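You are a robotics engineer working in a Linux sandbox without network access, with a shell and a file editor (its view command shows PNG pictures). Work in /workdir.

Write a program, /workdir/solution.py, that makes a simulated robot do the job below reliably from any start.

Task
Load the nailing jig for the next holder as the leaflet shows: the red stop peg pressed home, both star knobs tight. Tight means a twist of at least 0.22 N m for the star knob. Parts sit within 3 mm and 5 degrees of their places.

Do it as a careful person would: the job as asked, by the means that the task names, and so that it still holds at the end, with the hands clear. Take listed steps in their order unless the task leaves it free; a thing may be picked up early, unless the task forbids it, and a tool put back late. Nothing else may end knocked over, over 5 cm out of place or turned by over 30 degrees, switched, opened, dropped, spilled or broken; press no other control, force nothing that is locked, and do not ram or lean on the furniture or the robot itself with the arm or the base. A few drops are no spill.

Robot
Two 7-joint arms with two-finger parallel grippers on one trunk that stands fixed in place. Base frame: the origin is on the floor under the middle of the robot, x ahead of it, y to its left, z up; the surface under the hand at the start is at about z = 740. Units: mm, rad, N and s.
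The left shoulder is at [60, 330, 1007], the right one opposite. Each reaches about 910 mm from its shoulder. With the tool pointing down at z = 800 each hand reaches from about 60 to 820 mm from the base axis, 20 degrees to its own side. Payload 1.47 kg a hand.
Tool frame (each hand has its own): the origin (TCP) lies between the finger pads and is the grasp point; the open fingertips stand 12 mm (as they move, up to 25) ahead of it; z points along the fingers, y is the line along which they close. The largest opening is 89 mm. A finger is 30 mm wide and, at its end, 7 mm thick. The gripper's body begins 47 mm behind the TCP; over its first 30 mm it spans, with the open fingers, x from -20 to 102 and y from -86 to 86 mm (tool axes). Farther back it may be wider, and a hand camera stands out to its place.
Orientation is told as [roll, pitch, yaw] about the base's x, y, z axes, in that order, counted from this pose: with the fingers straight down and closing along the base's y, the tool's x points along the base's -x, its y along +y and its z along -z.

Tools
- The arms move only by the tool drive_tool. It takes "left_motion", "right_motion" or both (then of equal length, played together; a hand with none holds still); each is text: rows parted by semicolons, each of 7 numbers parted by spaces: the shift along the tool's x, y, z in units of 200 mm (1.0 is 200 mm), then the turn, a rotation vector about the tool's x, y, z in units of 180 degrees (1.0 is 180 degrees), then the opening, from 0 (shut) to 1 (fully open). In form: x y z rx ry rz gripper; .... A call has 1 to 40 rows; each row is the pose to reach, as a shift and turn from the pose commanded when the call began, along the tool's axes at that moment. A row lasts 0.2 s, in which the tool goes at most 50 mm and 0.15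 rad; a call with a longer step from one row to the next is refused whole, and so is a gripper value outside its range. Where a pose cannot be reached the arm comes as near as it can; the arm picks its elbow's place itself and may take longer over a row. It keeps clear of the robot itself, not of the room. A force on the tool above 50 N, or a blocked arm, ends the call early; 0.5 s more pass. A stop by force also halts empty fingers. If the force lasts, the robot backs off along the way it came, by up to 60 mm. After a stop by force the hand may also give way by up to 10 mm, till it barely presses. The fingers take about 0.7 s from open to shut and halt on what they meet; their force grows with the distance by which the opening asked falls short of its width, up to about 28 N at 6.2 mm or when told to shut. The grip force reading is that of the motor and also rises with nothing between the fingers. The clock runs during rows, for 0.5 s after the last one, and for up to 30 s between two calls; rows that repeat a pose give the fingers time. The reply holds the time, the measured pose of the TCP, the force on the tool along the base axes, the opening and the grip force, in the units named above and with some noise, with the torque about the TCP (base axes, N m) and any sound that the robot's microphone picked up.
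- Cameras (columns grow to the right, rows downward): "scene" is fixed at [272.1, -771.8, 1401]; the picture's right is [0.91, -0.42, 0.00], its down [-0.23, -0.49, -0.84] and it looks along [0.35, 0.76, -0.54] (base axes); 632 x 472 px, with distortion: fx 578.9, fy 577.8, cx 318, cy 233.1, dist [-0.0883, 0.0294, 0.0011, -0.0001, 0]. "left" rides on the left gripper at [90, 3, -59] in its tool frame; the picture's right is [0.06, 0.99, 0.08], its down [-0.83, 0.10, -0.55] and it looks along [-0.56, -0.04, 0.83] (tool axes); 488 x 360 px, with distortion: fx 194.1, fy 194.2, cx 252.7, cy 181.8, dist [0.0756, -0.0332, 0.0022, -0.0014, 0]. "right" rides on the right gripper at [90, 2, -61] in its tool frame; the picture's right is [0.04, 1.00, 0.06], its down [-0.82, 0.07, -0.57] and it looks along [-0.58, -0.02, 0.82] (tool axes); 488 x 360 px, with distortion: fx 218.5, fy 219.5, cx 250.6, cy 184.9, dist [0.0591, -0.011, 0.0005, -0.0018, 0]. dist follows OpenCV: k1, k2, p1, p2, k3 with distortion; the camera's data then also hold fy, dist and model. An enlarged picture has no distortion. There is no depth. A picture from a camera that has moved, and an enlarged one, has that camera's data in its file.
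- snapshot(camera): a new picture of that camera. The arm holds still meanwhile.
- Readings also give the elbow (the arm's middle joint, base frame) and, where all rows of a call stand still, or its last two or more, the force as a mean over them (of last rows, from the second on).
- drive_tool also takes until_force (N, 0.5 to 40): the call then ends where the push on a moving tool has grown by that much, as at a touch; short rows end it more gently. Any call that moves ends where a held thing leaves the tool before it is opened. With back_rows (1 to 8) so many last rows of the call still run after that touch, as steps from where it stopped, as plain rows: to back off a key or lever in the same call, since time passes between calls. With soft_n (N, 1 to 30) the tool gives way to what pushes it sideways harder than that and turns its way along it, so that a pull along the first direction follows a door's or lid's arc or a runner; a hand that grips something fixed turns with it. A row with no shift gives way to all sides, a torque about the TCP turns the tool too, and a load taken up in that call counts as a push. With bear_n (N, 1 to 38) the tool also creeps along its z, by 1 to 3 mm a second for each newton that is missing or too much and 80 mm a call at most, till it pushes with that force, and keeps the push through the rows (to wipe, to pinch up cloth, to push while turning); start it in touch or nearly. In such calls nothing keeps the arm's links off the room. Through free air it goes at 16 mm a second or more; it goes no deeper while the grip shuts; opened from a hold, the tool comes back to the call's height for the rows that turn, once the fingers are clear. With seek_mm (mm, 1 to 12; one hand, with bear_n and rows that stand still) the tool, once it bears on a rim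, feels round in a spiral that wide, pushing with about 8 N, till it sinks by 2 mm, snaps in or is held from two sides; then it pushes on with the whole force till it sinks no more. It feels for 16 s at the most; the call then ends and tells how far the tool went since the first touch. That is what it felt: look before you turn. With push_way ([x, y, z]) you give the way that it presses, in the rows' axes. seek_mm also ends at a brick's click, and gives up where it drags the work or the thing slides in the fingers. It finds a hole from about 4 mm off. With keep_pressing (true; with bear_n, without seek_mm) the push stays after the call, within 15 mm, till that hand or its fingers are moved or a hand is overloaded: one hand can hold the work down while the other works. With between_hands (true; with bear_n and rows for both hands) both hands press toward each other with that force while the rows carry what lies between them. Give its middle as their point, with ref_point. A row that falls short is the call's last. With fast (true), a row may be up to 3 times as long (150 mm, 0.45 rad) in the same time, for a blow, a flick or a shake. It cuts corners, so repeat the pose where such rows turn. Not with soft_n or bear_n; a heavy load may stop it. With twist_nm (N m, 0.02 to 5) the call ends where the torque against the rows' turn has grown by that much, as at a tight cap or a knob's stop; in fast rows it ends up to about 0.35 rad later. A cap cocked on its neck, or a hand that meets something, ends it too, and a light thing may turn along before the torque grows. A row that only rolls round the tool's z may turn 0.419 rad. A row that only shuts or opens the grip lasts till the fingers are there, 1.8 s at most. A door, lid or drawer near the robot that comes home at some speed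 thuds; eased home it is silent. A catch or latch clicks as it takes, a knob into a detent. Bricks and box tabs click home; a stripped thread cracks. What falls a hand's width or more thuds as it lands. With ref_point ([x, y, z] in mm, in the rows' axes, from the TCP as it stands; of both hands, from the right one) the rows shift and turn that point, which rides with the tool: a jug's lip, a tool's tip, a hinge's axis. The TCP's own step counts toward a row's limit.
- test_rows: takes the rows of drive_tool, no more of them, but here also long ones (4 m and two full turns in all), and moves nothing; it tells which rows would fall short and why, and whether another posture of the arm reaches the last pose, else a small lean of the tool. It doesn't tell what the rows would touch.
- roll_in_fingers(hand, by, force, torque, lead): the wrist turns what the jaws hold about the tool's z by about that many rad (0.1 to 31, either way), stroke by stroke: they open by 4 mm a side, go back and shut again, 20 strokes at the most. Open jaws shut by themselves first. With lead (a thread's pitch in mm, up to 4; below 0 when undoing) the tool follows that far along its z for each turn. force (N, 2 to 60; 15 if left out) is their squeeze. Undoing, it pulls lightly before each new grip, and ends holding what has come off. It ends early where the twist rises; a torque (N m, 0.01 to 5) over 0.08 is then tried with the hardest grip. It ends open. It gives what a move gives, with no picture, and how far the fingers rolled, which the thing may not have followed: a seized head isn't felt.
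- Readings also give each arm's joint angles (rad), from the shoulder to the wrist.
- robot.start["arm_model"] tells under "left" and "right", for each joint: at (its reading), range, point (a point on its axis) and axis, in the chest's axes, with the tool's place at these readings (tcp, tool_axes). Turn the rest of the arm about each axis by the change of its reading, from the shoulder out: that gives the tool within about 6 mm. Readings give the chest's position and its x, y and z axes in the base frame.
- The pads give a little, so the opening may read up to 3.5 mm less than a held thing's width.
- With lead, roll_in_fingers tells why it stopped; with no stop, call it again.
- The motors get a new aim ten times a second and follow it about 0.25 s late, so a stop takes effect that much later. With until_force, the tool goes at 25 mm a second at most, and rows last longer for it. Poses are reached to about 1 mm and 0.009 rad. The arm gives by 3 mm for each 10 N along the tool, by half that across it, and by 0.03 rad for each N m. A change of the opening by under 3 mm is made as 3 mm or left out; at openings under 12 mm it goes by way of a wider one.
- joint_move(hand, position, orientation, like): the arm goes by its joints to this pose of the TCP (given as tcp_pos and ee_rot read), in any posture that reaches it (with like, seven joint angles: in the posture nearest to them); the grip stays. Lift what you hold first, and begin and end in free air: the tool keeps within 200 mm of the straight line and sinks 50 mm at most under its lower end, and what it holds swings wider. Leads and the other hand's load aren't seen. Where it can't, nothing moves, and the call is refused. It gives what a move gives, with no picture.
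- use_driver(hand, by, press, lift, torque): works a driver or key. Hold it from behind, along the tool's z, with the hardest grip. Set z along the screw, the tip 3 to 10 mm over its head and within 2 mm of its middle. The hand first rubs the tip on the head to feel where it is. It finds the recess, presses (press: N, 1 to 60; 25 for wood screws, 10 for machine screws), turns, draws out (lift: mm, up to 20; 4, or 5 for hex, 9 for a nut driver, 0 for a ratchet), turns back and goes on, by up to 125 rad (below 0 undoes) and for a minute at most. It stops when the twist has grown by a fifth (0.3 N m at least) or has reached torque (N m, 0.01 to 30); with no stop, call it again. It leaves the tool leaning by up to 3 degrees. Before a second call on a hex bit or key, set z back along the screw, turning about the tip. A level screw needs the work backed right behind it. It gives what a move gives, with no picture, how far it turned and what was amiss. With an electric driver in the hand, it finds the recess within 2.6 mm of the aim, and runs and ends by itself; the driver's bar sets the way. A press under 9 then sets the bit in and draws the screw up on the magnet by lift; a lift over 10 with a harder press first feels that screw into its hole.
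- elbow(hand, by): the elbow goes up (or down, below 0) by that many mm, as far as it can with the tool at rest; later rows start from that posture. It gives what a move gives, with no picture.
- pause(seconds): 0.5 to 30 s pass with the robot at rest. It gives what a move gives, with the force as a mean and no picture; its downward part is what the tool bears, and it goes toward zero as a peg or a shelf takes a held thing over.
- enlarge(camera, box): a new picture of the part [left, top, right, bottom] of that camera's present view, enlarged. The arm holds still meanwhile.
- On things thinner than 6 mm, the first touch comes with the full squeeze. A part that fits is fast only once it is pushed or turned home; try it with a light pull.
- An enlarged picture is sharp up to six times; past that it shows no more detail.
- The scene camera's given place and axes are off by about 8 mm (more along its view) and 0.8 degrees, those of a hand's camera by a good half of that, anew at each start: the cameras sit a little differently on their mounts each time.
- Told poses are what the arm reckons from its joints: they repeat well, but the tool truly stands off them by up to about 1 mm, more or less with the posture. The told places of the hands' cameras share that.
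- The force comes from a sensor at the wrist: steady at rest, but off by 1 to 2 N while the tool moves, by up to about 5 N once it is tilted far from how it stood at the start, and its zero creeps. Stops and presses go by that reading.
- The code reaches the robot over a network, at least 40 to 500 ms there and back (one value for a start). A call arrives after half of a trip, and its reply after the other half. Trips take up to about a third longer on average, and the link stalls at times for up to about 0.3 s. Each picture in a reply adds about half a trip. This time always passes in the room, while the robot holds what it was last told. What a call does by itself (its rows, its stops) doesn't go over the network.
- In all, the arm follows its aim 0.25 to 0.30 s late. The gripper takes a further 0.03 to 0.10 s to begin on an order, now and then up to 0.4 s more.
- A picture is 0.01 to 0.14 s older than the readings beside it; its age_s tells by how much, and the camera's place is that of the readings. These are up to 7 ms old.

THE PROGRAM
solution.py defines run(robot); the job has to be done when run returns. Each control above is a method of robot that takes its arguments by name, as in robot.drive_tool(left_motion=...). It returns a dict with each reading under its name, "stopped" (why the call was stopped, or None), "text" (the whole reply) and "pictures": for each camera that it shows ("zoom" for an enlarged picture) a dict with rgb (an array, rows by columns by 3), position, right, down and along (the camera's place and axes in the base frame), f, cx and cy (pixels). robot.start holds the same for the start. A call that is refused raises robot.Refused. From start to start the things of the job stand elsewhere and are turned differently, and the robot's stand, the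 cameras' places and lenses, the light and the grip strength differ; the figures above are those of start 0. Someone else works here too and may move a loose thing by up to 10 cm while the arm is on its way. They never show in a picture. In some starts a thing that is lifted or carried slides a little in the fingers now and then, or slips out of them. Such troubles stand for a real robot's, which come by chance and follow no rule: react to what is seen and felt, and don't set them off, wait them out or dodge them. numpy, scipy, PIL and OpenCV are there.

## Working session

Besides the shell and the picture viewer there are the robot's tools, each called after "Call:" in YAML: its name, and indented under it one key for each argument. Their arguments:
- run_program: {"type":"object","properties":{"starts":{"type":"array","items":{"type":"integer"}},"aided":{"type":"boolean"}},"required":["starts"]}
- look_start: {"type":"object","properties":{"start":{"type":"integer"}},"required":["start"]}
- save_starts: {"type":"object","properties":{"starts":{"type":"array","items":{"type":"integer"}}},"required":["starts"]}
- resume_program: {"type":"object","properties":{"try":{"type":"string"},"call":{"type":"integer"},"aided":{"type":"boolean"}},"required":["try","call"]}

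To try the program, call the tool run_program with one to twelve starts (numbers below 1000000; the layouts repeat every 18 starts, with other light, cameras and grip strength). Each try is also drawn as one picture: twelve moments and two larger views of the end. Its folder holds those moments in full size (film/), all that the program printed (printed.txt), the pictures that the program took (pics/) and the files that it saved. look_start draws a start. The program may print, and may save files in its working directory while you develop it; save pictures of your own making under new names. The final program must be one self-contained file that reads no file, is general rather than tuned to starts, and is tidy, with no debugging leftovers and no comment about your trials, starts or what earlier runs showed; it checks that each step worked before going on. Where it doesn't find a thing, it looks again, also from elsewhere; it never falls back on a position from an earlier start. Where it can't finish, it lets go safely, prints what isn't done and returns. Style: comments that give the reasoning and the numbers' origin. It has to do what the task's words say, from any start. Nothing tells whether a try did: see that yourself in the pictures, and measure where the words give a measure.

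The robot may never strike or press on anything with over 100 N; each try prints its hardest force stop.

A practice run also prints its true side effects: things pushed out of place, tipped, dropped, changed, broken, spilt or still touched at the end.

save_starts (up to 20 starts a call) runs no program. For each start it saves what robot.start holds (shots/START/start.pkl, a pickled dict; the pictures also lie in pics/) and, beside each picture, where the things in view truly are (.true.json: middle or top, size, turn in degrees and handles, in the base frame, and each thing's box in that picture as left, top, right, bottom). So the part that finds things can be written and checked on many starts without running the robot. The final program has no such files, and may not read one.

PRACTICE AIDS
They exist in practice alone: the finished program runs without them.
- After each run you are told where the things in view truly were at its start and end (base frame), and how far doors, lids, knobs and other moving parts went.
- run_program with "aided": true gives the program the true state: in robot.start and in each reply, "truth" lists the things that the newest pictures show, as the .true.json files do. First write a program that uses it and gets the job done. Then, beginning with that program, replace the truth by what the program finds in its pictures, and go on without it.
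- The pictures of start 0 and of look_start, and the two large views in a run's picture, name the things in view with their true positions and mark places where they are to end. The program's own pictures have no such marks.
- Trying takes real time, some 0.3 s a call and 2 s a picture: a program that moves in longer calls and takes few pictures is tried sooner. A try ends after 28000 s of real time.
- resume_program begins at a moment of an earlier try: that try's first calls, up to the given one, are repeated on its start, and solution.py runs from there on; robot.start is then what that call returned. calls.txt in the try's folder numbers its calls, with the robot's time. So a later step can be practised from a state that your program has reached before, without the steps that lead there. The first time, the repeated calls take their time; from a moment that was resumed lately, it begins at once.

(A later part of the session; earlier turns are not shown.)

View /workdir/dev/a.png

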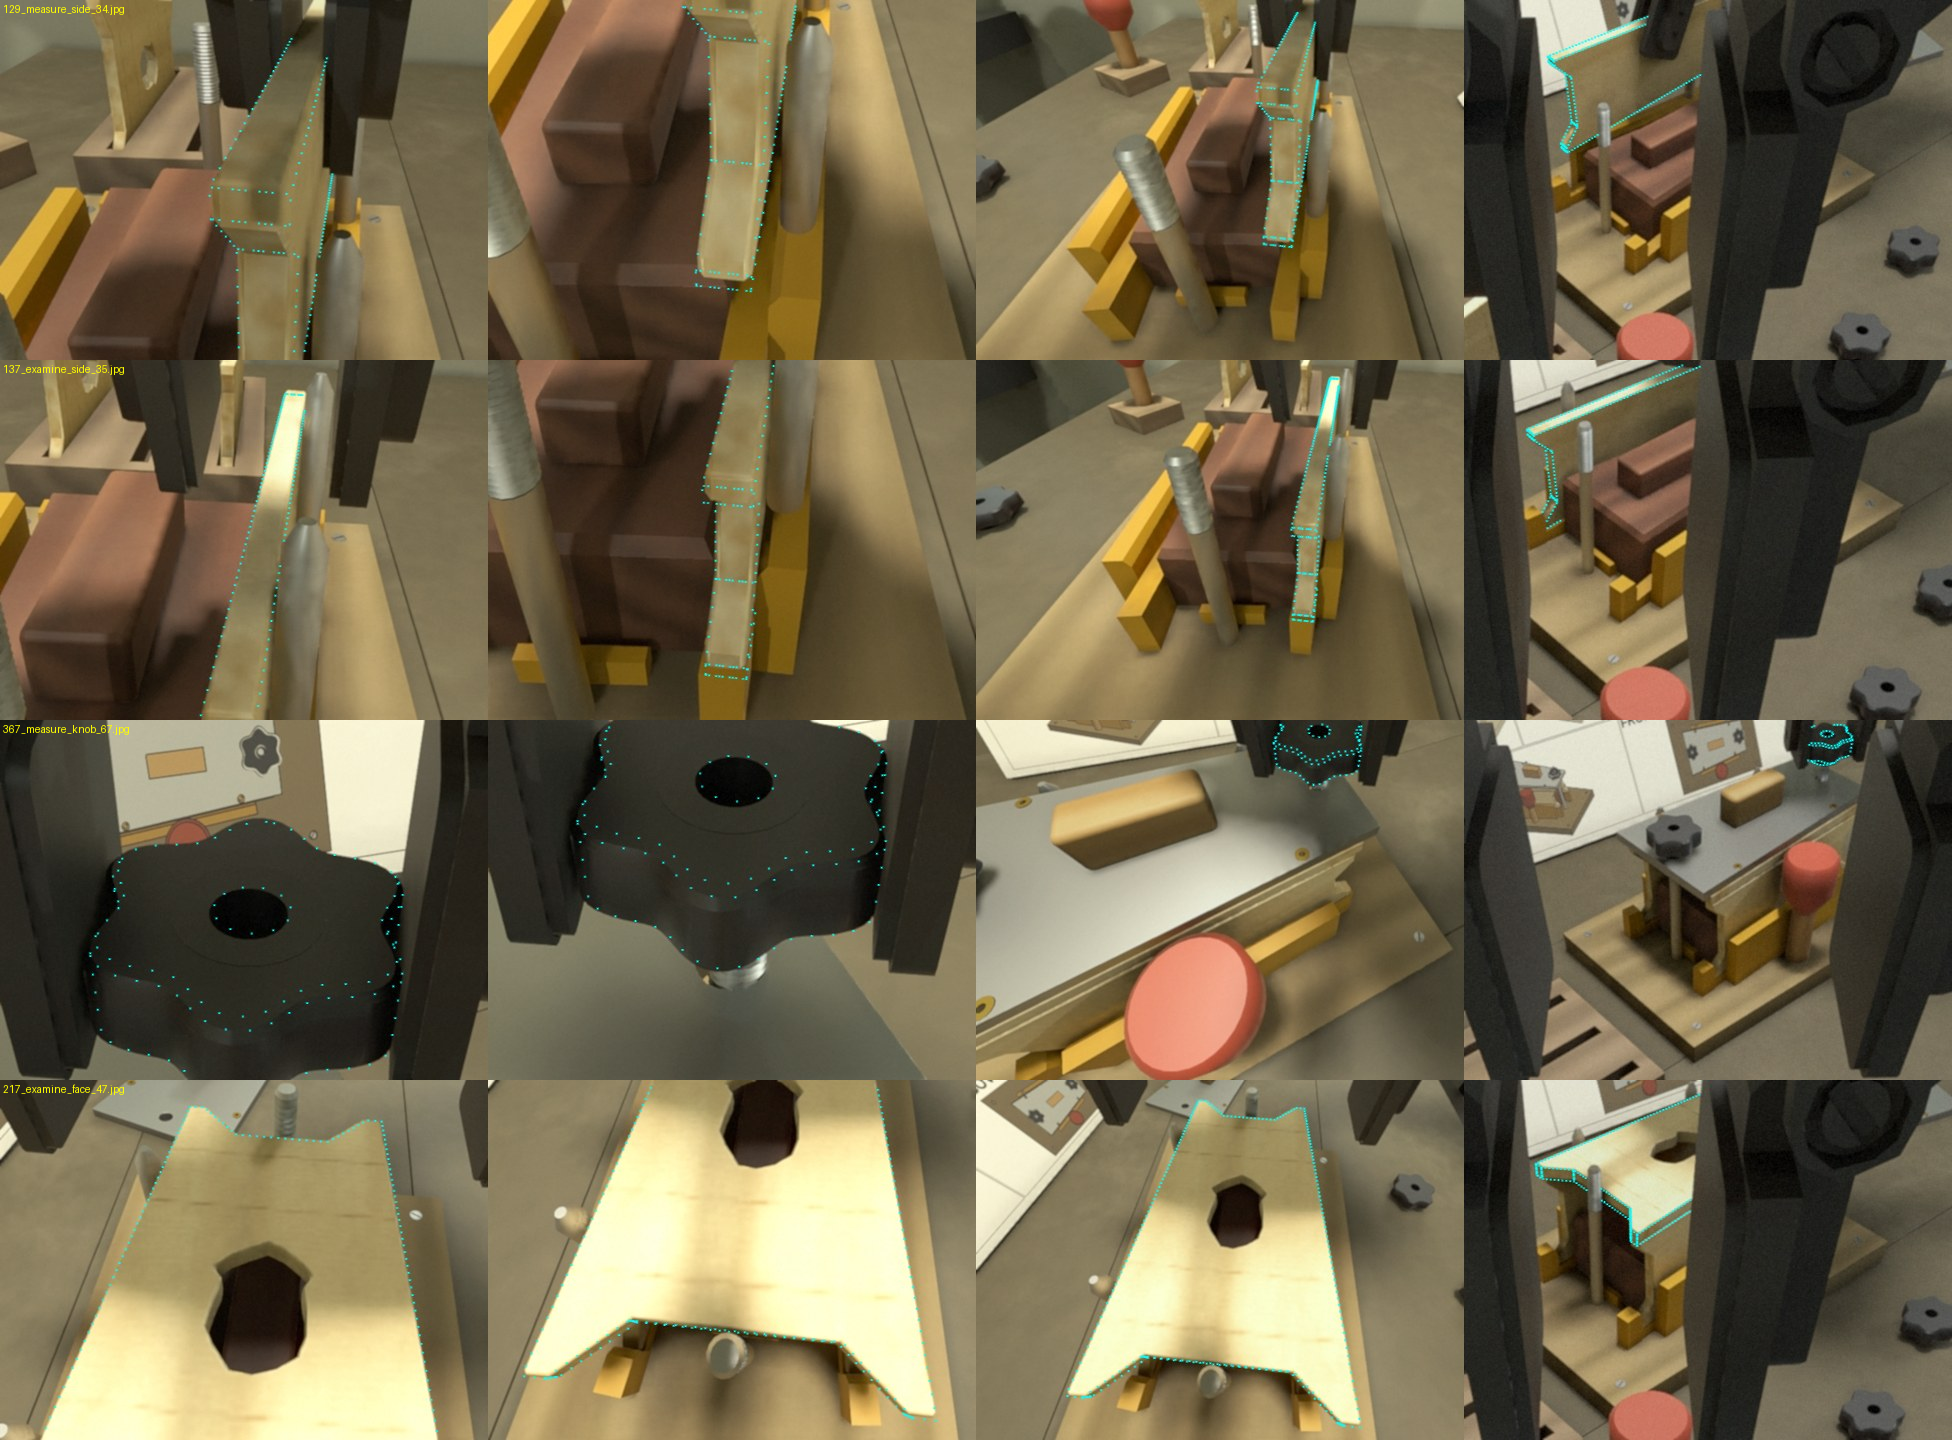

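```bash
cd /workdir/dev && ls && wc -l src/*.py && cat src/p1_geo.py src/p2_shapes.py
```

```text
a.png
b.png
calib.py
dbg.py
e.py
e1.py
e2.py
e3.py
e4.py
e5.py
ed.py
geo.py
ident.py
idfing.py
idfing2.py
idjig.py
idjig2.py
idparts.py
idslat.py
jig0.pkl
jig1.pkl
jig2.pkl
kin.py
lg.sh
lib0.py
mk.sh
mont.py
off.py
plan_test.py
rp.py
sheet.py
sheet0.png
sheet1.png
sheet2.png
src
src_v1
src_v2
st.py
t.py
util.py
  200 src/p1_geo.py
  167 src/p2_shapes.py
  388 src/p3_vision.py
  189 src/p4_arm.py
  241 src/p5_plan.py
  244 src/p6_bench.py
  402 src/p7_job.py
 1831 total
from collections import namedtuple
from functools import lru_cache, partial
from itertools import islice, product
from operator import itemgetter

import cv2
import numpy as np
from scipy.spatial import cKDTree
from scipy.spatial.transform import Rotation

# --------------------------------------------------------------------------
# Poses: 4 x 4 matrices, mm and degrees
# --------------------------------------------------------------------------
EX, EY, EZ = np.eye(3)
FIRST = itemgetter(0)                      # options are tuples that begin with their cost or score


def shift(x=0.0, y=0.0, z=0.0):
    T = np.eye(4)
    T[:3, 3] = x, y, z
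    return T


def turn(axis, degrees):
    T = np.eye(4)
    T[:3, :3] = cv2.Rodrigues(np.radians(degrees) * np.asarray(axis, float))[0]
    return T


def frame(x, y, z, origin):
    T = np.eye(4)
    T[:3] = np.array([x, y, z, origin]).T
    return T


def inv(T):
    return frame(*T[:3, :3], -T[:3, :3].T @ T[:3, 3])


def apply(T, points):
    return np.asarray(points, float) @ T[:3, :3].T + T[:3, 3]


def scaled(pose, scale):
    return frame(*pose[:3, :3].T, pose[:3, 3] * scale)


def raised(pose, height):
    return shift(0, 0, height) @ pose


def unit(v):
    return v / np.maximum(np.linalg.norm(v, axis=-1, keepdims=True), 1e-12)


def step_of(six):
    """The pose of a shift (mm) and a rotation vector (rad)."""
    return shift(*six[:3]) @ turn(six[3:6], np.degrees(1.0))


def six_of(T):
    return np.r_[T[:3, 3], Rotation.from_matrix(T[:3, :3]).as_rotvec()]


def spread(mm, degrees):
    """How uncertain a pose is, along and about its own axes."""
    return np.r_[np.ones(3) * mm, np.radians(np.ones(3) * degrees)]


def differ(a, b, mm, degrees):
    return bool(np.any(np.abs(six_of(inv(a) @ b)) > spread(mm, degrees)))


def yaw_of(T):
    return np.degrees(np.arctan2(T[1, 0], T[0, 0]))


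def wrap(degrees):
    return (degrees + 180.0) % 360.0 - 180.0


def angle(a, b):
    return np.degrees(np.arccos(np.clip(unit(a) @ unit(b), -1.0, 1.0)))


# --------------------------------------------------------------------------
# Shapes: the edges that a camera may see, and the faces that may hide them
# --------------------------------------------------------------------------
class Shape:
    def __init__(self):
        self.edges = []       # start, end and the normals of the two faces that meet there
        self.smooth = []      # the edges of a rounded surface show only as its outline
        self.faces = []       # triangles
        self.rivals = []      # moves after which it looks nearly the same, and misleads a fit
        self.cache = {}

    def loft(self, rings, place=np.eye(4), smooth=(), round_rings=(), caps=True):
        """A solid through rings of equally many points, each anticlockwise seen from the next.

        smooth is True or lists the corners that are rounded off; round_rings does so for rings.
        """
        rings = apply(place, rings)
        count = rings.shape[1]
        after = np.roll(rings, -1, axis=1)
        sides = unit(np.cross(after[1:] - rings[:-1], rings[1:] - after[:-1]))
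        ends = unit(np.cross(rings, after).sum(1))
        normals = np.concatenate([[np.tile(-ends[0], (count, 1))], sides,
                                  [np.tile(ends[-1], (count, 1))]])
        for k in range(len(rings)):
            self.edges += list(np.stack([rings[k], after[k], normals[k], normals[k + 1]], 1))
            self.smooth += [k in round_rings] * count
        for k in range(len(rings) - 1):
            self.edges += list(np.stack([rings[k], rings[k + 1], sides[k],
                                         np.roll(sides[k], 1, axis=0)], 1))
            self.smooth += [smooth is True or i in smooth for i in range(count)]
        # A third of a round thing's facets is enough to tell what it hides.
        rings = rings[:, ::3] if smooth is True else rings
        after = np.roll(rings, -1, axis=1)
        for k in range(len(rings) - 1):
            self.faces += list(np.stack([rings[k], after[k], after[k + 1]], 1))
            self.faces += list(np.stack([rings[k], after[k + 1], rings[k + 1]], 1))
        if caps:
            for a, b in ((after[0], rings[0]), (rings[-1], after[-1])):
                self.faces += list(np.stack([np.tile(a.mean(0), (len(a), 1)), a, b], 1))
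        return self

    def prism(self, outline, low, high, place=np.eye(4), **style):
        return self.loft([level(outline, low), level(outline, high)], place, **style)

    def lathe(self, profile, place=np.eye(4), **style):
        """A turned solid from (radius, height) pairs."""
        return self.loft([level(circle(r), z) for r, z in profile], place, smooth=True, **style)

    def mark(self, outline, place):
        """An outline on a flat face: the mouth of a hole, the head of a screw."""
        ring = apply(place, level(outline, 0.0))
        normal = np.tile(place[:3, 2], (len(ring), 1))
        self.edges += list(np.stack([ring, np.roll(ring, -1, axis=0), normal, normal], 1))
        self.smooth += [False] * len(ring)
        return self

    def samples(self, spacing):
        """Points along the edges, evenly spaced: (edge, point, direction)."""
        if spacing not in self.cache:
            edges = np.array(self.edges)
            span = edges[:, 1] - edges[:, 0]
            length = np.linalg.norm(span, axis=1)
            ends = np.cumsum(length)
            at = np.arange(spacing / 2, ends[-1], spacing)
            index = np.searchsorted(ends, at)
            share = 1 - (ends[index] - at) / length[index]
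            self.cache[spacing] = dict(
                index=index, share=share, point=edges[index, 0] + share[:, None] * span[index],
                along=unit(span[index]), normals=edges[index, 2:],
                smooth=np.array(self.smooth)[index])
        return self.cache[spacing]

    def surface(self, spacing):
        """Points about spacing apart, all over the faces and along the edges."""
        if ("surface", spacing) not in self.cache:
            origin, a, b = self.triangles().transpose(1, 0, 2)
            a, b = a - origin, b - origin
            areas = np.cumsum(np.linalg.norm(np.cross(a, b), axis=1)) / (2 * spacing ** 2)
            count = np.arange(int(areas[-1]))
            face = np.searchsorted(areas, count + 0.5)
            u, v = np.outer([0.754878, 0.569840], count) % 1     # the R2 sequence spreads evenly
            u, v = np.where(u + v > 1, [1 - u, 1 - v], [u, v])[..., None]
            edges = self.samples(spacing)
            self.cache["surface", spacing] = np.r_[origin[face] + u * a[face] + v * b[face],
                                                   edges["point"][~edges["smooth"]]]
        return self.cache["surface", spacing]

    def corners(self):
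        """Those of the box around the shape."""
        ends = np.array(self.edges)[:, 0]
        return np.stack(np.meshgrid(*np.c_[ends.min(0), ends.max(0)]), -1).reshape(-1, 3)

    def triangles(self):
        if "faces" not in self.cache:
            self.cache["faces"] = np.array(self.faces)
        return self.cache["faces"]


def level(outline, z):
    return np.c_[np.asarray(outline, float), np.full(len(outline), z)]


def circle(radius, count=36):
    a = np.arange(count) * 2 * np.pi / count
    return radius * np.c_[np.cos(a), np.sin(a)]


def oblong(x, y):
    return np.array([(-x, -y), (x, -y), (x, y), (-x, y)], float)


def mirrored(half):
    """The outline whose half at y < 0 is given, in the order of rising x."""
    half = np.asarray(half, float)
    return np.r_[half, half[::-1] * (1, -1)]


# --------------------------------------------------------------------------
# The things. Sizes are measured from enlarged pictures; all things share one scale, which is
# found anew on the jig. Tapered parts have x toward the narrow end, and z up.
# --------------------------------------------------------------------------
UPRIGHT = frame(EX, EZ, -EY, [0, 0, 0])    # stands an outline up in the x-z plane
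ACROSS = frame(EY, EZ, EX, [0, 0, 0])      # stands it up in the y-z plane
TAPER = 4.72                               # of the jig, core, face slat and guide, each side
PLATE_THICK = 18.3
STUD_X, STUD_TOP = 72.6, 96.2
PEG_HOLE = (0.0, -62.8)
SLAT_THICK = 7.55
SIDE_TOP = 73.35                           # the side slats' level edge, over the plate
SIDE_TAPER, SIDE_HALF, FACE_HALF = 3.6, 27.99, 41.89
CORE_BODY, CORE_TOP, CORE_HANDLE = 40.3, 59.0, 21.6
GUIDE_THICK, GUIDE_TOP, GUIDE_HANDLE = 6.0, 28.0, 18.0
KNOB_TOP = 17.1
PEG_TOP, PEG_HEAD, PEG_TIP = 84.1, 39.4, 13.0     # from its shoulder, which rests on the hole's rim
BLOCK_TOP = 21.8
SLOT_PITCH, SLOT_FLOOR = 45.47, 8.0


def side_frame(side):
    """Along the core's flank, on the far (+1) or the near (-1) side of the jig."""
    return shift(0, side * 33.75, 0) @ turn(EZ, -side * TAPER)


def jig_shape():
    """Origin: the middle of the plate's top; y runs toward the two pins."""
    shape = Shape().prism(oblong(125.87, 85.81), -PLATE_THICK, 0)
    for x, y in oblong(111.05, 70.71):
        shape.mark(circle(3.09), shift(x, y, 0.3))
    shape.mark(circle(6.09), shift(*PEG_HOLE, 0))
    ramp = [(-75.73, 0), (78.23, 0), (78.23, 27.21), (-75.73, 7.82)]
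    stop = [(-89.15, 0), (-75.67, 0), (-75.67, 17.94), (-78.02, 23.15), (-89.15, 23.15)]
    fence = np.array([(8.62, 0), (18.56, 0), (18.56, 38.34), (10.82, 38.34), (8.62, 34.2)])
    core_stop = np.array([(61.14, 0), (66.72, 0), (66.72, 9.07), (63.0, 9.07), (61.14, 5.87)])
    for s in (-1, 1):
        shape.prism(ramp, *sorted([0, -s * 8.75]), side_frame(s) @ UPRIGHT)
        shape.prism(stop, *sorted([s * 0.77, -s * 9.41]), side_frame(s) @ UPRIGHT)
        shape.prism((fence * (s, 1))[::s], -62.9, 62.16, side_frame(s) @ ACROSS)
        shape.prism((core_stop * (s, 1))[::s], -14.17, 14.17, UPRIGHT)
        shape.lathe([(3.85, 0), (3.85, STUD_TOP - 1.9), (3.02, STUD_TOP)], shift(s * STUD_X))
    for along in (-46.58, 44.5):
        shape.lathe([(3.98, 35.3), (3.98, 83.7), (1.5, 89.0)],
                    side_frame(1) @ shift(along, 12.94), round_rings=(0, 1))
    return shape


def tapered(length, width, degrees=TAPER):
    rise = np.tan(np.radians(degrees)) * length
    return mirrored([(-length, -width - rise), (length, -width + rise)])


def add_handle(shape, length, width, low, high, radius):
    """A bar with rounded corners and top edges."""
    def ring(inset, z):
        arc = np.radians([0, 30, 60, 90])
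        return level(np.concatenate([
            corner + (radius - inset) * np.c_[np.cos(arc + a), np.sin(arc + a)]
            for corner, a in zip(oblong(length - radius, width - radius),
                                 np.radians([180, 270, 0, 90]))]), z)
    rings = [ring(0, low)] + [ring(radius * i, high - radius * d) for i, d in
                              ((0, 1), (0.134, 0.5), (0.5, 0.134), (0.95, 0))]
    return shape.loft(rings, smooth=range(16), round_rings=(1, 2, 4))


def core_shape():
    rings = [level(tapered(60.52 - inset, 33.43 - inset), z)
             for inset, z in ((1.9, 0), (0, 3.5), (0, CORE_BODY - 4.1), (2.0, CORE_BODY))]
    return add_handle(Shape().loft(rings), 40.42, CORE_HANDLE / 2, CORE_BODY, CORE_TOP, 2.4)


def guide_shape():
    shape = Shape().prism(tapered(86.75, 41.5), 0, GUIDE_THICK)
    for s in (-1, 1):
        shape.mark(circle(4.62), shift(s * STUD_X, 0, GUIDE_THICK))
        for t in (-1, 1):
            shape.mark(circle(2.93), shift(s * 50.43, t * (37.59 - s * 4.15), GUIDE_THICK + 0.2))
    return add_handle(shape, 24.0, GUIDE_HANDLE / 2, GUIDE_THICK, GUIDE_TOP, 3.0)


def slat_shape(length, width, degrees, ears, notch_x, notch_y):
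    """A tapered board with a notch in each end; origin in its middle, z through its thickness."""
    (_, wide), (_, narrow) = tapered(length, width, degrees)[:2]
    outline = mirrored([(notch_x[0], -notch_y[0]), (-length, wide + ears[0]), (-length, wide),
                        (length, narrow), (length, narrow + ears[1]), (notch_x[1], -notch_y[1])])
    shape = Shape().prism(outline, -SLAT_THICK / 2, SLAT_THICK / 2)
    # Seen edge on, only the short edges tell where a slat ends: they count threefold.
    shape.edges += shape.edges[-len(outline):] * 2
    shape.smooth += [False] * len(outline) * 2
    return shape


def knob_shape():
    """Six lobes, one of them along x."""
    def star(inset, z):
        radius = 17.2 + 1.83 * np.cos(np.arange(72) * np.pi / 6) - inset
        return level(radius[:, None] * circle(1.0, 72), z)
    shape = Shape().loft([star(0, 5.6), star(0, KNOB_TOP - 1.2), star(0.8, KNOB_TOP)], smooth=True)
    top = shift(0, 0, KNOB_TOP)
    shape.rivals = [turn(EZ, yaw) @ side for side in (np.eye(4), top @ turn(EX, 180))
                    for yaw in (0, 15, 30, 45)][1:]
    return shape.lathe([(9.0, 0), (9.0, 5.6)]).mark(circle(4.36), top).mark(circle(4.36), turn(EX, 180))


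def peg_shape():
    profile = [(9.06, 0), (9.06, 42.7), (PEG_HEAD / 2, 58.75), (PEG_HEAD / 2, 80.9), (17.3, PEG_TOP)]
    return Shape().lathe(profile, round_rings=(2,)).lathe([(6.0, -PEG_TIP), (6.0, 0)])


def rack_shape():
    shape = Shape().prism(oblong(93.1, 65.69), 0, 23.6)
    for slot in (-1, 0, 1):
        shape.mark(oblong(83.04, 4.73), shift(0, slot * SLOT_PITCH, 23.6))
    return shape


def tip_ahead(opening):
    """How far the fingertips stand ahead of the TCP: each swings on a 55 mm link."""
    return 12.0 + np.sqrt(55.0 ** 2 - (opening / 2 - 8.935) ** 2) - 42.04


@lru_cache(maxsize=200)
def finger_shape(opening):
    """Pad, plate and rib of both fingers, in the tool frame."""
    def blade(width, end, radius):
        arc = np.radians([0, 30, 60, 90])
        corner = np.c_[width - radius * (1 - np.cos(arc)), end - radius * (1 - np.sin(arc))]
        return np.r_[[(-width, -44), (width, -44)], corner, corner[::-1] * (-1, 1)]
    shape = Shape()
    for half_turn in (0, 180):
        place = turn(EZ, half_turn) @ shift(0, -opening / 2, tip_ahead(opening)) @ UPRIGHT
        for outline, inner, outer in ((blade(14.57, -1.09, 2.7), 0, 1.97),
                                      (blade(15.89, 0, 3.6), 1.97, 6.88),
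                                      (blade(7.93, -8.4, 4.75), 6.88, 10.76)):
            shape.prism(outline, inner, outer, place, smooth=range(2, 10))
    return shape


@lru_cache(maxsize=200)
def hand_shape(opening):
    """Roughly the knuckles, the palm and the wrist."""
    root, half = tip_ahead(opening) - 38.0, opening / 2
    shape = Shape()
    for half_turn in (0, 180):
        knuckle = [(half, root), (half + 16, root), (half + 38, root - 24), (62, -80), (0, -80)]
        shape.prism(knuckle[::-1], -18, 18, turn(EZ, half_turn) @ ACROSS)
    return shape.prism(oblong(20, 36), -76, -47).prism(oblong(40, 56), -250, -76)


def camera_shape(x, y, z):
    """The hand's camera with its lens at this place, and the bracket that runs to the wrist."""
    outline = [(x + 14, z + 11), (x - 15, z - 6), (40, -150), (40, -190), (x + 38, z - 25)]
    return Shape().prism(outline, -18, 18, shift(0, y, 0) @ UPRIGHT)


SHAPES = {
    "jig": jig_shape(), "core": core_shape(), "guide": guide_shape(), "knob": knob_shape(),
    "peg": peg_shape(), "rack": rack_shape(),
    "leaflet": Shape().prism(oblong(210, 1), 0, 330),
    "block": Shape().prism(oblong(26.25, 26.25), 0, BLOCK_TOP),
    "side": slat_shape(76.69, SIDE_HALF, SIDE_TAPER, (3.5, 3.3), (-65.8, 65.8), (17.59, 10.29)),
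    "face": slat_shape(79.65, FACE_HALF, TAPER, (5.5, 5.2), (-66.56, 65.91), (27.0, 16.2)),
}
KINDS = {shape: kind for kind, shape in SHAPES.items()}
```

```bash
cd /workdir/dev && cat src/p3_vision.py
```

```text
# --------------------------------------------------------------------------
# Seeing. Colours change from start to start, so things are known by their edges alone.
# --------------------------------------------------------------------------
class Body:
    """A shape at a pose: in the base frame, or in the tool frame of the arm that carries it."""

    def __init__(self, shape, pose, scale=1.0, arm=None):
        self.shape, self.pose, self.scale, self.arm = shape, pose, scale, arm
        self.play = spread(2.5, 2)         # how far off the pose may be when it is next looked at
        self.kind = KINDS.get(shape)
        self.racked = False
        self.stray = False                 # it has fallen or was left lying askew

    def surface(self, spacing):
        return apply(self.pose, self.shape.surface(spacing) * self.scale)

    def matrix(self, view):
        """From the shape's own coordinates to those of the view's camera."""
        if self.arm is view.arm:
            T = inv(view.arm.mount @ view.arm.fix) @ self.pose
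        else:
            T = inv(view.camera) @ (view.tools[self.arm] @ self.pose if self.arm else self.pose)
        return T @ np.diag([self.scale] * 3 + [1.0])


class Outlook:
    """What a hand's camera has before it, with the hands as they stand now."""

    def __init__(self, arm, arms):
        self.arm, self.told = arm, arm.tool @ arm.mount
        self.tools = {other: other.tool for other in arms}
        self.slack = np.eye(4)             # how far the arm truly stood off its told pose
        self.f, self.centre = arm.lens["f"], np.array([arm.lens["cx"], arm.lens["cy"]])
        self.size = np.array(arm.lens["rgb"].shape[1::-1])
        self.fingers = Body(finger_shape(arm.opening), np.eye(4), arm=arm)
        self.screens = [Body(hand_shape(other.opening), np.eye(4), arm=other) for other in arms]
        self.screens += [Body(shape, np.eye(4), arm=other) for other in arms if other is not arm
                         for shape in (finger_shape(other.opening), other.camera)]

    @property
    def camera(self):
        return self.told @ self.slack @ self.arm.fix

    def project(self, q):
        return self.centre + self.f * q[..., :2] / np.maximum(q[..., 2:], 1.0)

    def visible(self, body, others, spacing):
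        """The body's edge points that show: in its own frame, the camera's, and the picture's."""
        samples, T = body.shape.samples(spacing), body.matrix(self)
        q = apply(T, samples["point"])
        at = self.project(q)
        along = samples["along"] @ T[:3, :3].T
        along = along[:, :2] - q[:, :2] / np.maximum(q[:, 2:], 1.0) * along[:, 2:]
        shown = np.flatnonzero(
            faces_us(samples, q @ T[:3, :3]) & (q[:, 2] > 20) & (np.linalg.norm(along, axis=1) > 0.25)
            & np.all((at > 4) & (at < self.size - 5), axis=1))
        cover = dict.fromkeys([body, self.fingers, *others, *self.screens])
        faces = np.concatenate([apply(b.matrix(self), b.shape.triangles()) for b in cover])
        shown = shown[~hidden(q[shown], faces)]
        return samples["point"][shown], q[shown], at[shown], unit(along[shown])


class View(Outlook):
    """An enlarged picture; those have no distortion."""

    def __init__(self, arm, arms, picture):
        super().__init__(arm, arms)
        self.told = camera_pose(picture)
        self.f, self.centre = picture["f"], np.array([picture["cx"], picture["cy"]])
        self.lens = np.array([[self.f, 0, self.centre[0]], [0, self.f, self.centre[1]], [0, 0, 1]])
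        self.stand = (arm, *np.round(arm.aim[:3, 3]))    # views from one stand share its slack
        self.rgb = np.asarray(picture["rgb"])
        self.size = np.array(self.rgb.shape[1::-1])
        # The square root evens out contrast and grain between bright and dark parts.
        self.image = cv2.GaussianBlur(np.sqrt(255.0 * (self.rgb.astype(np.float32) + 4)), (0, 0), 0.8)
        self.grain = float(np.median(np.linalg.norm(self.image[2:] - self.image[:-2], axis=2))) / 2

    def without(self, bodies):
        """The image with these bodies and the hands blanked out."""
        mask = np.zeros(self.image.shape[:2], np.uint8)
        for body in (*bodies, self.fingers, *self.screens):
            faces = apply(body.matrix(self), body.shape.triangles())
            for face in self.project(faces[faces[..., 2].min(1) > 10]):
                cv2.fillConvexPoly(mask, np.round(face).astype(np.int32), 1)
        return np.where(mask[..., None], np.float32(np.nan), self.image)

    def edges_near(self, at, along, reach):
        """Colour steps across each edge point, within reach px: their offsets and strengths 0..1."""
        normal = np.c_[-along[:, 1], along[:, 0]]
        offsets = np.arange(-reach - 2.0, reach + 2.5)
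        profile = 0.0
        for aside in (-2, 0, 2):
            grid = ((at + aside * along)[:, None] + offsets[:, None] * normal[:, None]).astype(np.float32)
            profile += cv2.remap(self.image, grid, None, cv2.INTER_CUBIC, borderMode=cv2.BORDER_REPLICATE)
        slope = np.linalg.norm(profile[:, 2:] - profile[:, :-2], axis=2) / 6
        before, peak, after = slope[:, :-2], slope[:, 1:-1], slope[:, 2:]
        strength = np.clip((peak - 1.2 * self.grain) / (4 * self.grain + 4), 0, 1)
        strength *= (peak > before) & (peak >= after)
        place = offsets[2:-2] + 0.5 * (before - after) / np.minimum(before - 2 * peak + after, -1e-6)
        return normal, place, strength


def faces_us(samples, rays):
    """An edge shows if one of its faces does; on a rounded surface, if just one does."""
    front = np.einsum("nkj,nj->nk", samples["normals"], rays) < 0
    return np.where(samples["smooth"], front[:, 0] != front[:, 1], front.any(1))


def hidden(points, faces):
    """Which points (camera frame) lie more than 0.8 mm behind one of the triangles."""
    normal = np.cross(faces[:, 1] - faces[:, 0], faces[:, 2] - faces[:, 0])
    faces = faces[(normal * faces[:, 0]).sum(1) < -1e-3]
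    if not len(faces) or not len(points):
        return np.zeros(len(points), bool)
    solve = np.linalg.inv(faces.transpose(0, 2, 1)).astype(np.float32)
    a, b, c = (points.astype(np.float32) @ solve[:, i].T for i in range(3))
    behind = a + b + c > 1 + 0.8 / np.linalg.norm(points, axis=1, keepdims=True)
    return ((a >= 0) & (b >= 0) & (c >= 0) & behind).any(1)


def gliding(body, normal, mm, degrees):
    """The spread of a body that may slide on a plane and turn on it: on the table, between pads."""
    across = np.abs(normal @ body.pose[:3, :3]) > 0.7
    return spread(np.where(across, 0.7, mm), np.where(across, degrees, 0.6))


def fit(views, free, others=(), reaches=(3, 2, 1.2, 0.8), calibrate=False, spacing=1.5):
    """Move the free bodies {body: spread} until their edges lie on those of the pictures.

    Others only hide them. Reaches tell, round by round, how many mm away an edge is looked for.
    The first view's told pose counts as true. With calibrate, the first body's scale and the
    cameras' places on the hands are fitted too, helped by the fingers, whose place is known.
    """
    bodies, arms = list(free), list(dict.fromkeys(view.arm for view in views))
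    stands = {}
    for view in views:
        stands.setdefault(view.stand, []).append(view)
    stands = list(stands.values())
    # Told poses are good to about 0.5 mm; the camera's mount to 5 mm (more along its view)
    # and 0.5 degrees.
    prior = np.concatenate([free[body] for body in bodies]
                           + [spread(0.5, 0.08) if k else spread(1e-4, 1e-5) for k in range(len(stands))]
                           + [part * (1.0 if calibrate else 1e-5)
                              for part in [spread([5, 5, 10], 0.5)] * len(arms) + [np.array([0.05])]])
    mounts = 6 * (len(bodies) + len(stands))
    total = np.zeros(len(prior))
    for reach in reaches:
        rows, places, strengths = [], [], []
        for k, stand in enumerate(stands):
            for view in stand:
                for i, body in enumerate(bodies + [view.fingers] * calibrate):
                    own, q, at, along = view.visible(body, [*bodies, *others], spacing)
                    if len(q) < 4:
                        continue
                    mm = np.median(q[:, 2]) / view.f
                    normal, place, strength = view.edges_near(at, along, int(max(3, reach / mm + 1)))
                    # How far an edge moves across itself, in mm, when its point moves.
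                    pull = np.c_[normal, -(normal * q[:, :2]).sum(1) / q[:, 2]] * view.f * mm / q[:, 2:]
                    by_camera = -np.c_[pull, np.cross(q, pull)]
                    J = np.zeros((len(q), len(prior)))
                    J[:, mounts + 6 * arms.index(view.arm):][:, :6] = by_camera
                    if body.arm is not view.arm:
                        J[:, 6 * (len(bodies) + k):][:, :6] = by_camera
                    if i < len(bodies):
                        pull = pull @ body.matrix(view)[:3, :3]
                        J[:, 6 * i:][:, :6] = np.c_[pull / body.scale, np.cross(own, pull)]
                        J[:, -1] = (pull * own).sum(1) * (i == 0)
                    best = np.argsort(-strength * np.exp(-0.5 * (place * mm / reach) ** 2), axis=1)[:, :3]
                    rows.append(J)
                    places.append(np.take_along_axis(place, best, 1) * mm)
                    strengths.append(np.take_along_axis(strength, best, 1))
        if not rows:
            return
        J, places, strengths = (np.concatenate(v) for v in (rows, places, strengths))
        step, every = np.zeros(len(prior)), np.arange(len(J))
        for width in np.geomspace(reach / 2, reach / 5, 6):
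            # Each point takes its likeliest edge; far ones count less as the width shrinks.
            misses = places - (J @ step)[:, None]
            weights = strengths / (1 + (misses / width) ** 2) ** 2
            pick = weights.argmax(1)
            weight = weights[every, pick] * spacing / (15 * width ** 2)   # 15 mm of edge err alike
            step += np.linalg.solve((J.T * weight) @ J + np.diag(prior ** -2.0),
                                    J.T @ (weight * misses[every, pick]) - (total + step) / prior ** 2)
        total += step
        for i, body in enumerate(bodies):
            body.pose = body.pose @ step_of(step[6 * i:])
        for k, stand in enumerate(stands):
            for view in stand:
                view.slack = view.slack @ step_of(step[6 * (len(bodies) + k):])
        if calibrate:
            bodies[0].scale *= 1 + step[-1]
            for k, arm in enumerate(arms):
                arm.fix = arm.fix @ step_of(step[mounts + 6 * k:])


def support(views, body, others=(), spacing=1.5):
    """How well the pictures bear a body out, 0..1: the edge strength found on its edges, less
    what is found beside them, as on any grained surface."""
    found, count = 0.0, 0
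    for view in views:
        _, q, at, along = view.visible(body, others, spacing)
        if len(q):
            near = np.maximum(0.35 * view.f / q[:, 2:], 0.8)
            _, place, strength = view.edges_near(at, along, int(4 * near.max() + 1))
            on = (strength * (np.abs(place) < near)).max(1)
            beside = (strength * (np.abs(np.abs(place) - 3.5 * near) < near / 2)).max(1)
            found, count = found + np.sum(on - 0.5 * beside), count + len(q)
    return found / (count + 20.0 / spacing)      # a mere 20 mm of edge prove little


def edge_field(image):
    """Per pixel a complex number: twice the direction of the colour step, its strength 0..1."""
    gx, gy = (np.nan_to_num(cv2.Sobel(image, -1, *d) / 8) for d in ((1, 0), (0, 1)))
    double = ((gx * gx - gy * gy).sum(2) + 2j * (gx * gy).sum(2)).astype(np.complex64)
    size = np.sqrt(np.abs(double))
    return double / (size * (size + 3.0) + 1e-6)


def agreement(field, heading):
    """Strength times cos^8 of the angle to an edge of this heading (rad), less its mean."""
    size = np.abs(field) + 1e-6
    cosine = (field * np.exp(-2j * np.asarray(heading)).astype(np.complex64)).real / size
    return size * ((0.5 - 0.5 * cosine) ** 4 - 0.27)


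def grid(ranges, cell):
    """All shifts along x, y, z within +- ranges, about cell mm apart."""
    axes = [np.linspace(-r, r, 2 * int(round(r / c)) + 1) for r, c in zip(ranges, np.ones(3) * cell)]
    poses = np.tile(np.eye(4), (np.prod([len(a) for a in axes]), 1, 1))
    poses[:, :3, 3] = np.stack(np.meshgrid(*axes), -1).reshape(-1, 3)
    return poses


def scan(views, body, moves, others=(), cell=1.5, count=3):
    """The best few of many poses body.pose @ move, by the edges that they meet."""
    scores = np.zeros(len(moves))
    for view in views:
        own, q, _, along = view.visible(body, others, 2.0)
        if len(q) < 4:
            continue
        thin = slice(None, None, len(q) // 150 + 1)
        shrink = min(1.0, np.median(q[:, 2]) / view.f / (0.7 * cell))
        field = edge_field(cv2.resize(view.image, None, fx=shrink, fy=shrink, interpolation=cv2.INTER_AREA))
        T = body.matrix(view) @ np.diag([1 / body.scale] * 3 + [1.0]) @ moves
        q = (own[thin] * body.scale) @ T[:, :3, :3].transpose(0, 2, 1) + T[:, None, :3, 3]
        at = np.floor((view.project(q) + 0.5) * shrink).astype(int)
        inside = np.all((at >= 0) & (at < field.shape[::-1]), axis=2)
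        met = field[at[..., 1] * inside, at[..., 0] * inside] * inside
        scores += agreement(met, np.arctan2(along[thin, 1], along[thin, 0])).sum(1) * thin.step
    corners = body.shape.corners() @ moves[:, :3, :3].transpose(0, 2, 1) + moves[:, None, :3, 3]
    found = []
    for _ in range(count):
        best = scores.argmax()
        found.append(body.pose @ moves[best])
        scores[np.abs(corners - corners[best]).max((1, 2)) < 1.7 * cell] = -np.inf
    return found


def choose(views, body, poses, uncertain, others=(), reaches=(3, 2, 1.2, 0.8)):
    """Fit the body from each of these poses and keep the one borne out best; gives its support.
    The first is the likeliest: another has to be clearly better."""
    results = []
    for pose, move in product(poses, [np.eye(4)] + body.shape.rivals):
        body.pose = pose @ scaled(move, body.scale)
        for view in views:
            view.slack = np.eye(4)
        fit(views, {body: uncertain}, others, reaches)
        results.append((support(views, body, others), body.pose, [view.slack for view in views]))
    best, body.pose, slacks = max(results, key=lambda result: result[0] + 0.03 * (result is results[0]))
    for view, slack in zip(views, slacks):
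        view.slack = slack
    return best


def search(view, body, yaws, low, high, count, known=()):
    """The best count places for a body that lies as it does, anywhere between two corners (x, y).

    The edges that it shows from above are slid over top views of the picture, one top view for
    each height, and score where they meet edges of the same direction.
    """
    cell, bins = 2.0, 12
    rest = body.pose @ np.diag([body.scale] * 3 + [1.0])
    rest[:2, 3] = 0.0
    samples = body.shape.samples(2.0)
    points, along = apply(rest, samples["point"]), unit(samples["along"] @ rest[:3, :3].T)
    eye = np.array([0.0, 0.0, rest[2, 3] + 400.0])
    shown = np.flatnonzero(faces_us(samples, (points - eye) @ rest[:3, :3]) & (np.abs(along[:, 2]) < 0.3))
    shown = shown[~hidden(points[shown] - eye, apply(rest, body.shape.triangles()) - eye)]
    shown = shown[::len(shown) // 200 + 1]
    points, along = points[shown], along[shown]
    rim = int(np.linalg.norm(points[:, :2], axis=1).max() / cell) + 2
    nx, ny = ((np.asarray(high) - low) / cell).astype(int) + 1
    spots = np.array([points[:, :2] @ turn(EZ, yaw)[:2, :2].T for yaw in yaws]) / cell
    spots = np.round(spots).astype(int) + rim
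    headings = np.degrees(np.arctan2(along[:, 1], along[:, 0])) + np.asarray(yaws)[:, None]
    headings = np.round(headings * bins / 180).astype(int) % bins
    heights = np.round(points[:, 2] / 3)
    image = view.without(known)
    # Short edges count as much as long ones, or any long straight line would score well.
    lengthwise = np.abs(along[:, 0]) > np.abs(along[:, 1])
    weights = np.where(lengthwise, 0.5 / max(lengthwise.sum(), 1), 0.5 / max((~lengthwise).sum(), 1))
    scores = np.zeros((len(yaws), ny, nx), np.float32)
    for height in np.unique(heights):
        layer = np.flatnonzero(heights == height)
        corner = np.r_[np.asarray(low) - rim * cell, points[layer, 2].mean(), 1.0]
        warp = view.lens @ (inv(view.camera) @ np.c_[[cell, 0, 0, 0], [0, cell, 0, 0], corner])[:3]
        top = cv2.warpPerspective(image, warp, (nx + 2 * rim, ny + 2 * rim), borderValue=[np.nan] * 3,
                                  flags=cv2.INTER_LINEAR | cv2.WARP_INVERSE_MAP)
        field = edge_field(top)
        answers = [agreement(field, np.pi * k / bins) for k in range(bins)]
        for score, spot, heading in zip(scores, spots[:, layer], headings[:, layer]):
            for (x, y), k, weight in zip(spot, heading, weights[layer]):
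                cv2.scaleAdd(answers[k][y:y + ny, x:x + nx], weight, score, score)
    found = []
    for _ in range(count):
        k, y, x = np.unravel_index(scores.argmax(), scores.shape)
        pose = turn(EZ, yaws[k]) @ body.pose
        pose[:2, 3] = np.asarray(low) + cell * np.array([x, y])
        found.append((scores[k, y, x], pose))
        alike = np.abs(wrap(np.asarray(yaws) - yaws[k])) < 40
        scores[alike, max(y - 5, 0):y + 6, max(x - 5, 0):x + 6] = -np.inf
    return found


def relief(views, heights):
    """Points in space on the first view's edges. The other views, taken from beside it, are laid
    over it by way of one level plane after another: at a point's own height they all agree."""
    def window(image):
        return cv2.GaussianBlur(cv2.transform(image * image, np.ones((1, 3))), (9, 9), 1.8)[rows, columns]
    first, eye = views[0], views[0].camera[:3, 3]
    rays = first.camera[:3, :3] @ np.linalg.inv(first.lens)
    rows, columns = np.nonzero(cv2.Canny(cv2.convertScaleAbs(first.image), 8 * first.grain + 4,
                                         12 * first.grain + 10, L2gradient=True))
    own, *details = [view.without([]) - cv2.GaussianBlur(view.image, (0, 0), 3) for view in views]
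    misfit = np.zeros((len(heights), len(rows)))
    for (layer, height), (view, detail) in product(zip(misfit, heights), zip(views[1:], details)):
        plane = np.outer(eye - view.camera[:3, 3], EZ) + (height - eye[2]) * np.eye(3)
        laid = cv2.warpPerspective(detail, view.lens @ view.camera[:3, :3].T @ plane @ rays, own.shape[1::-1],
                                   flags=cv2.INTER_LINEAR | cv2.WARP_INVERSE_MAP, borderValue=[np.nan] * 3)
        # 0 for equal patches, 1 for unrelated ones; capped, as one view may have the point hidden.
        layer += np.fmin(window(own - laid) / (window(own) + window(laid)), 0.5) / len(details)
    least, height = misfit.min(0), heights[misfit.argmin(0)]
    rival = np.where(np.abs(heights[:, None] - height) > 8, misfit, 1.0).min(0)
    rays = np.c_[columns, rows, np.ones(len(rows))] @ rays.T
    points = eye + rays * ((height - eye[2]) / rays[:, 2])[:, None]
    return points[(least < 0.2) & (rival > least + 0.08)]


def clumps(points, radius, count):
    """The fullest few balls of this radius; points with hardly a neighbour are noise."""
    def crowd(radius):
        return cKDTree(points).query_ball_point(points, radius, return_length=True)
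    points = points[crowd(5) > 5]
    for _ in range(count):
        if len(points) < 25:
            return
        inside = np.linalg.norm(points - points[crowd(0.7 * radius).argmax()], axis=1) < 1.6 * radius
        if inside.sum() >= 25:
            yield points[inside]
        points = points[~inside]


def matches(points, body, floor, count):
    """The best few poses above the floor that lay the body's surface through these points: from
    many turns of it, each point is drawn again and again to the nearest spot of the surface."""
    surface = body.shape.surface(1.5) * body.scale
    tree, points = cKDTree(surface), points[::len(points) // 120 + 1]
    turns = Rotation.random(150, 0).as_matrix()
    origins = points.mean(0) - turns @ surface.mean(0)
    for width in np.geomspace(30, 2, 40):
        distances, nearest = tree.query((points - origins[:, None]) @ turns, eps=0.2)
        weights = 1 / (1 + (distances / width) ** 2) ** 2
        shares = (weights / weights.sum(1, keepdims=True))[..., None]
        seen, own = (shares * points).sum(1), (shares * surface[nearest]).sum(1)
        U, _, V = np.linalg.svd((shares * (points - seen[:, None])).transpose(0, 2, 1) @ surface[nearest])
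        U[..., 2] *= np.linalg.det(U @ V)[:, None]
        turns = U @ V
        origins = seen - np.einsum("nij,nj->ni", turns, own)
    found = []
    for k in np.argsort(-weights.sum(1)):
        pose = frame(*turns[k].T, origins[k])
        spots = apply(pose, surface[::23])
        if (len(found) < count and spots[:, 2].min() > floor - 5
                and all(tree.query(apply(inv(other), spots))[0].max() > 4 for other in found)):
            found.append(pose)
    return found
```

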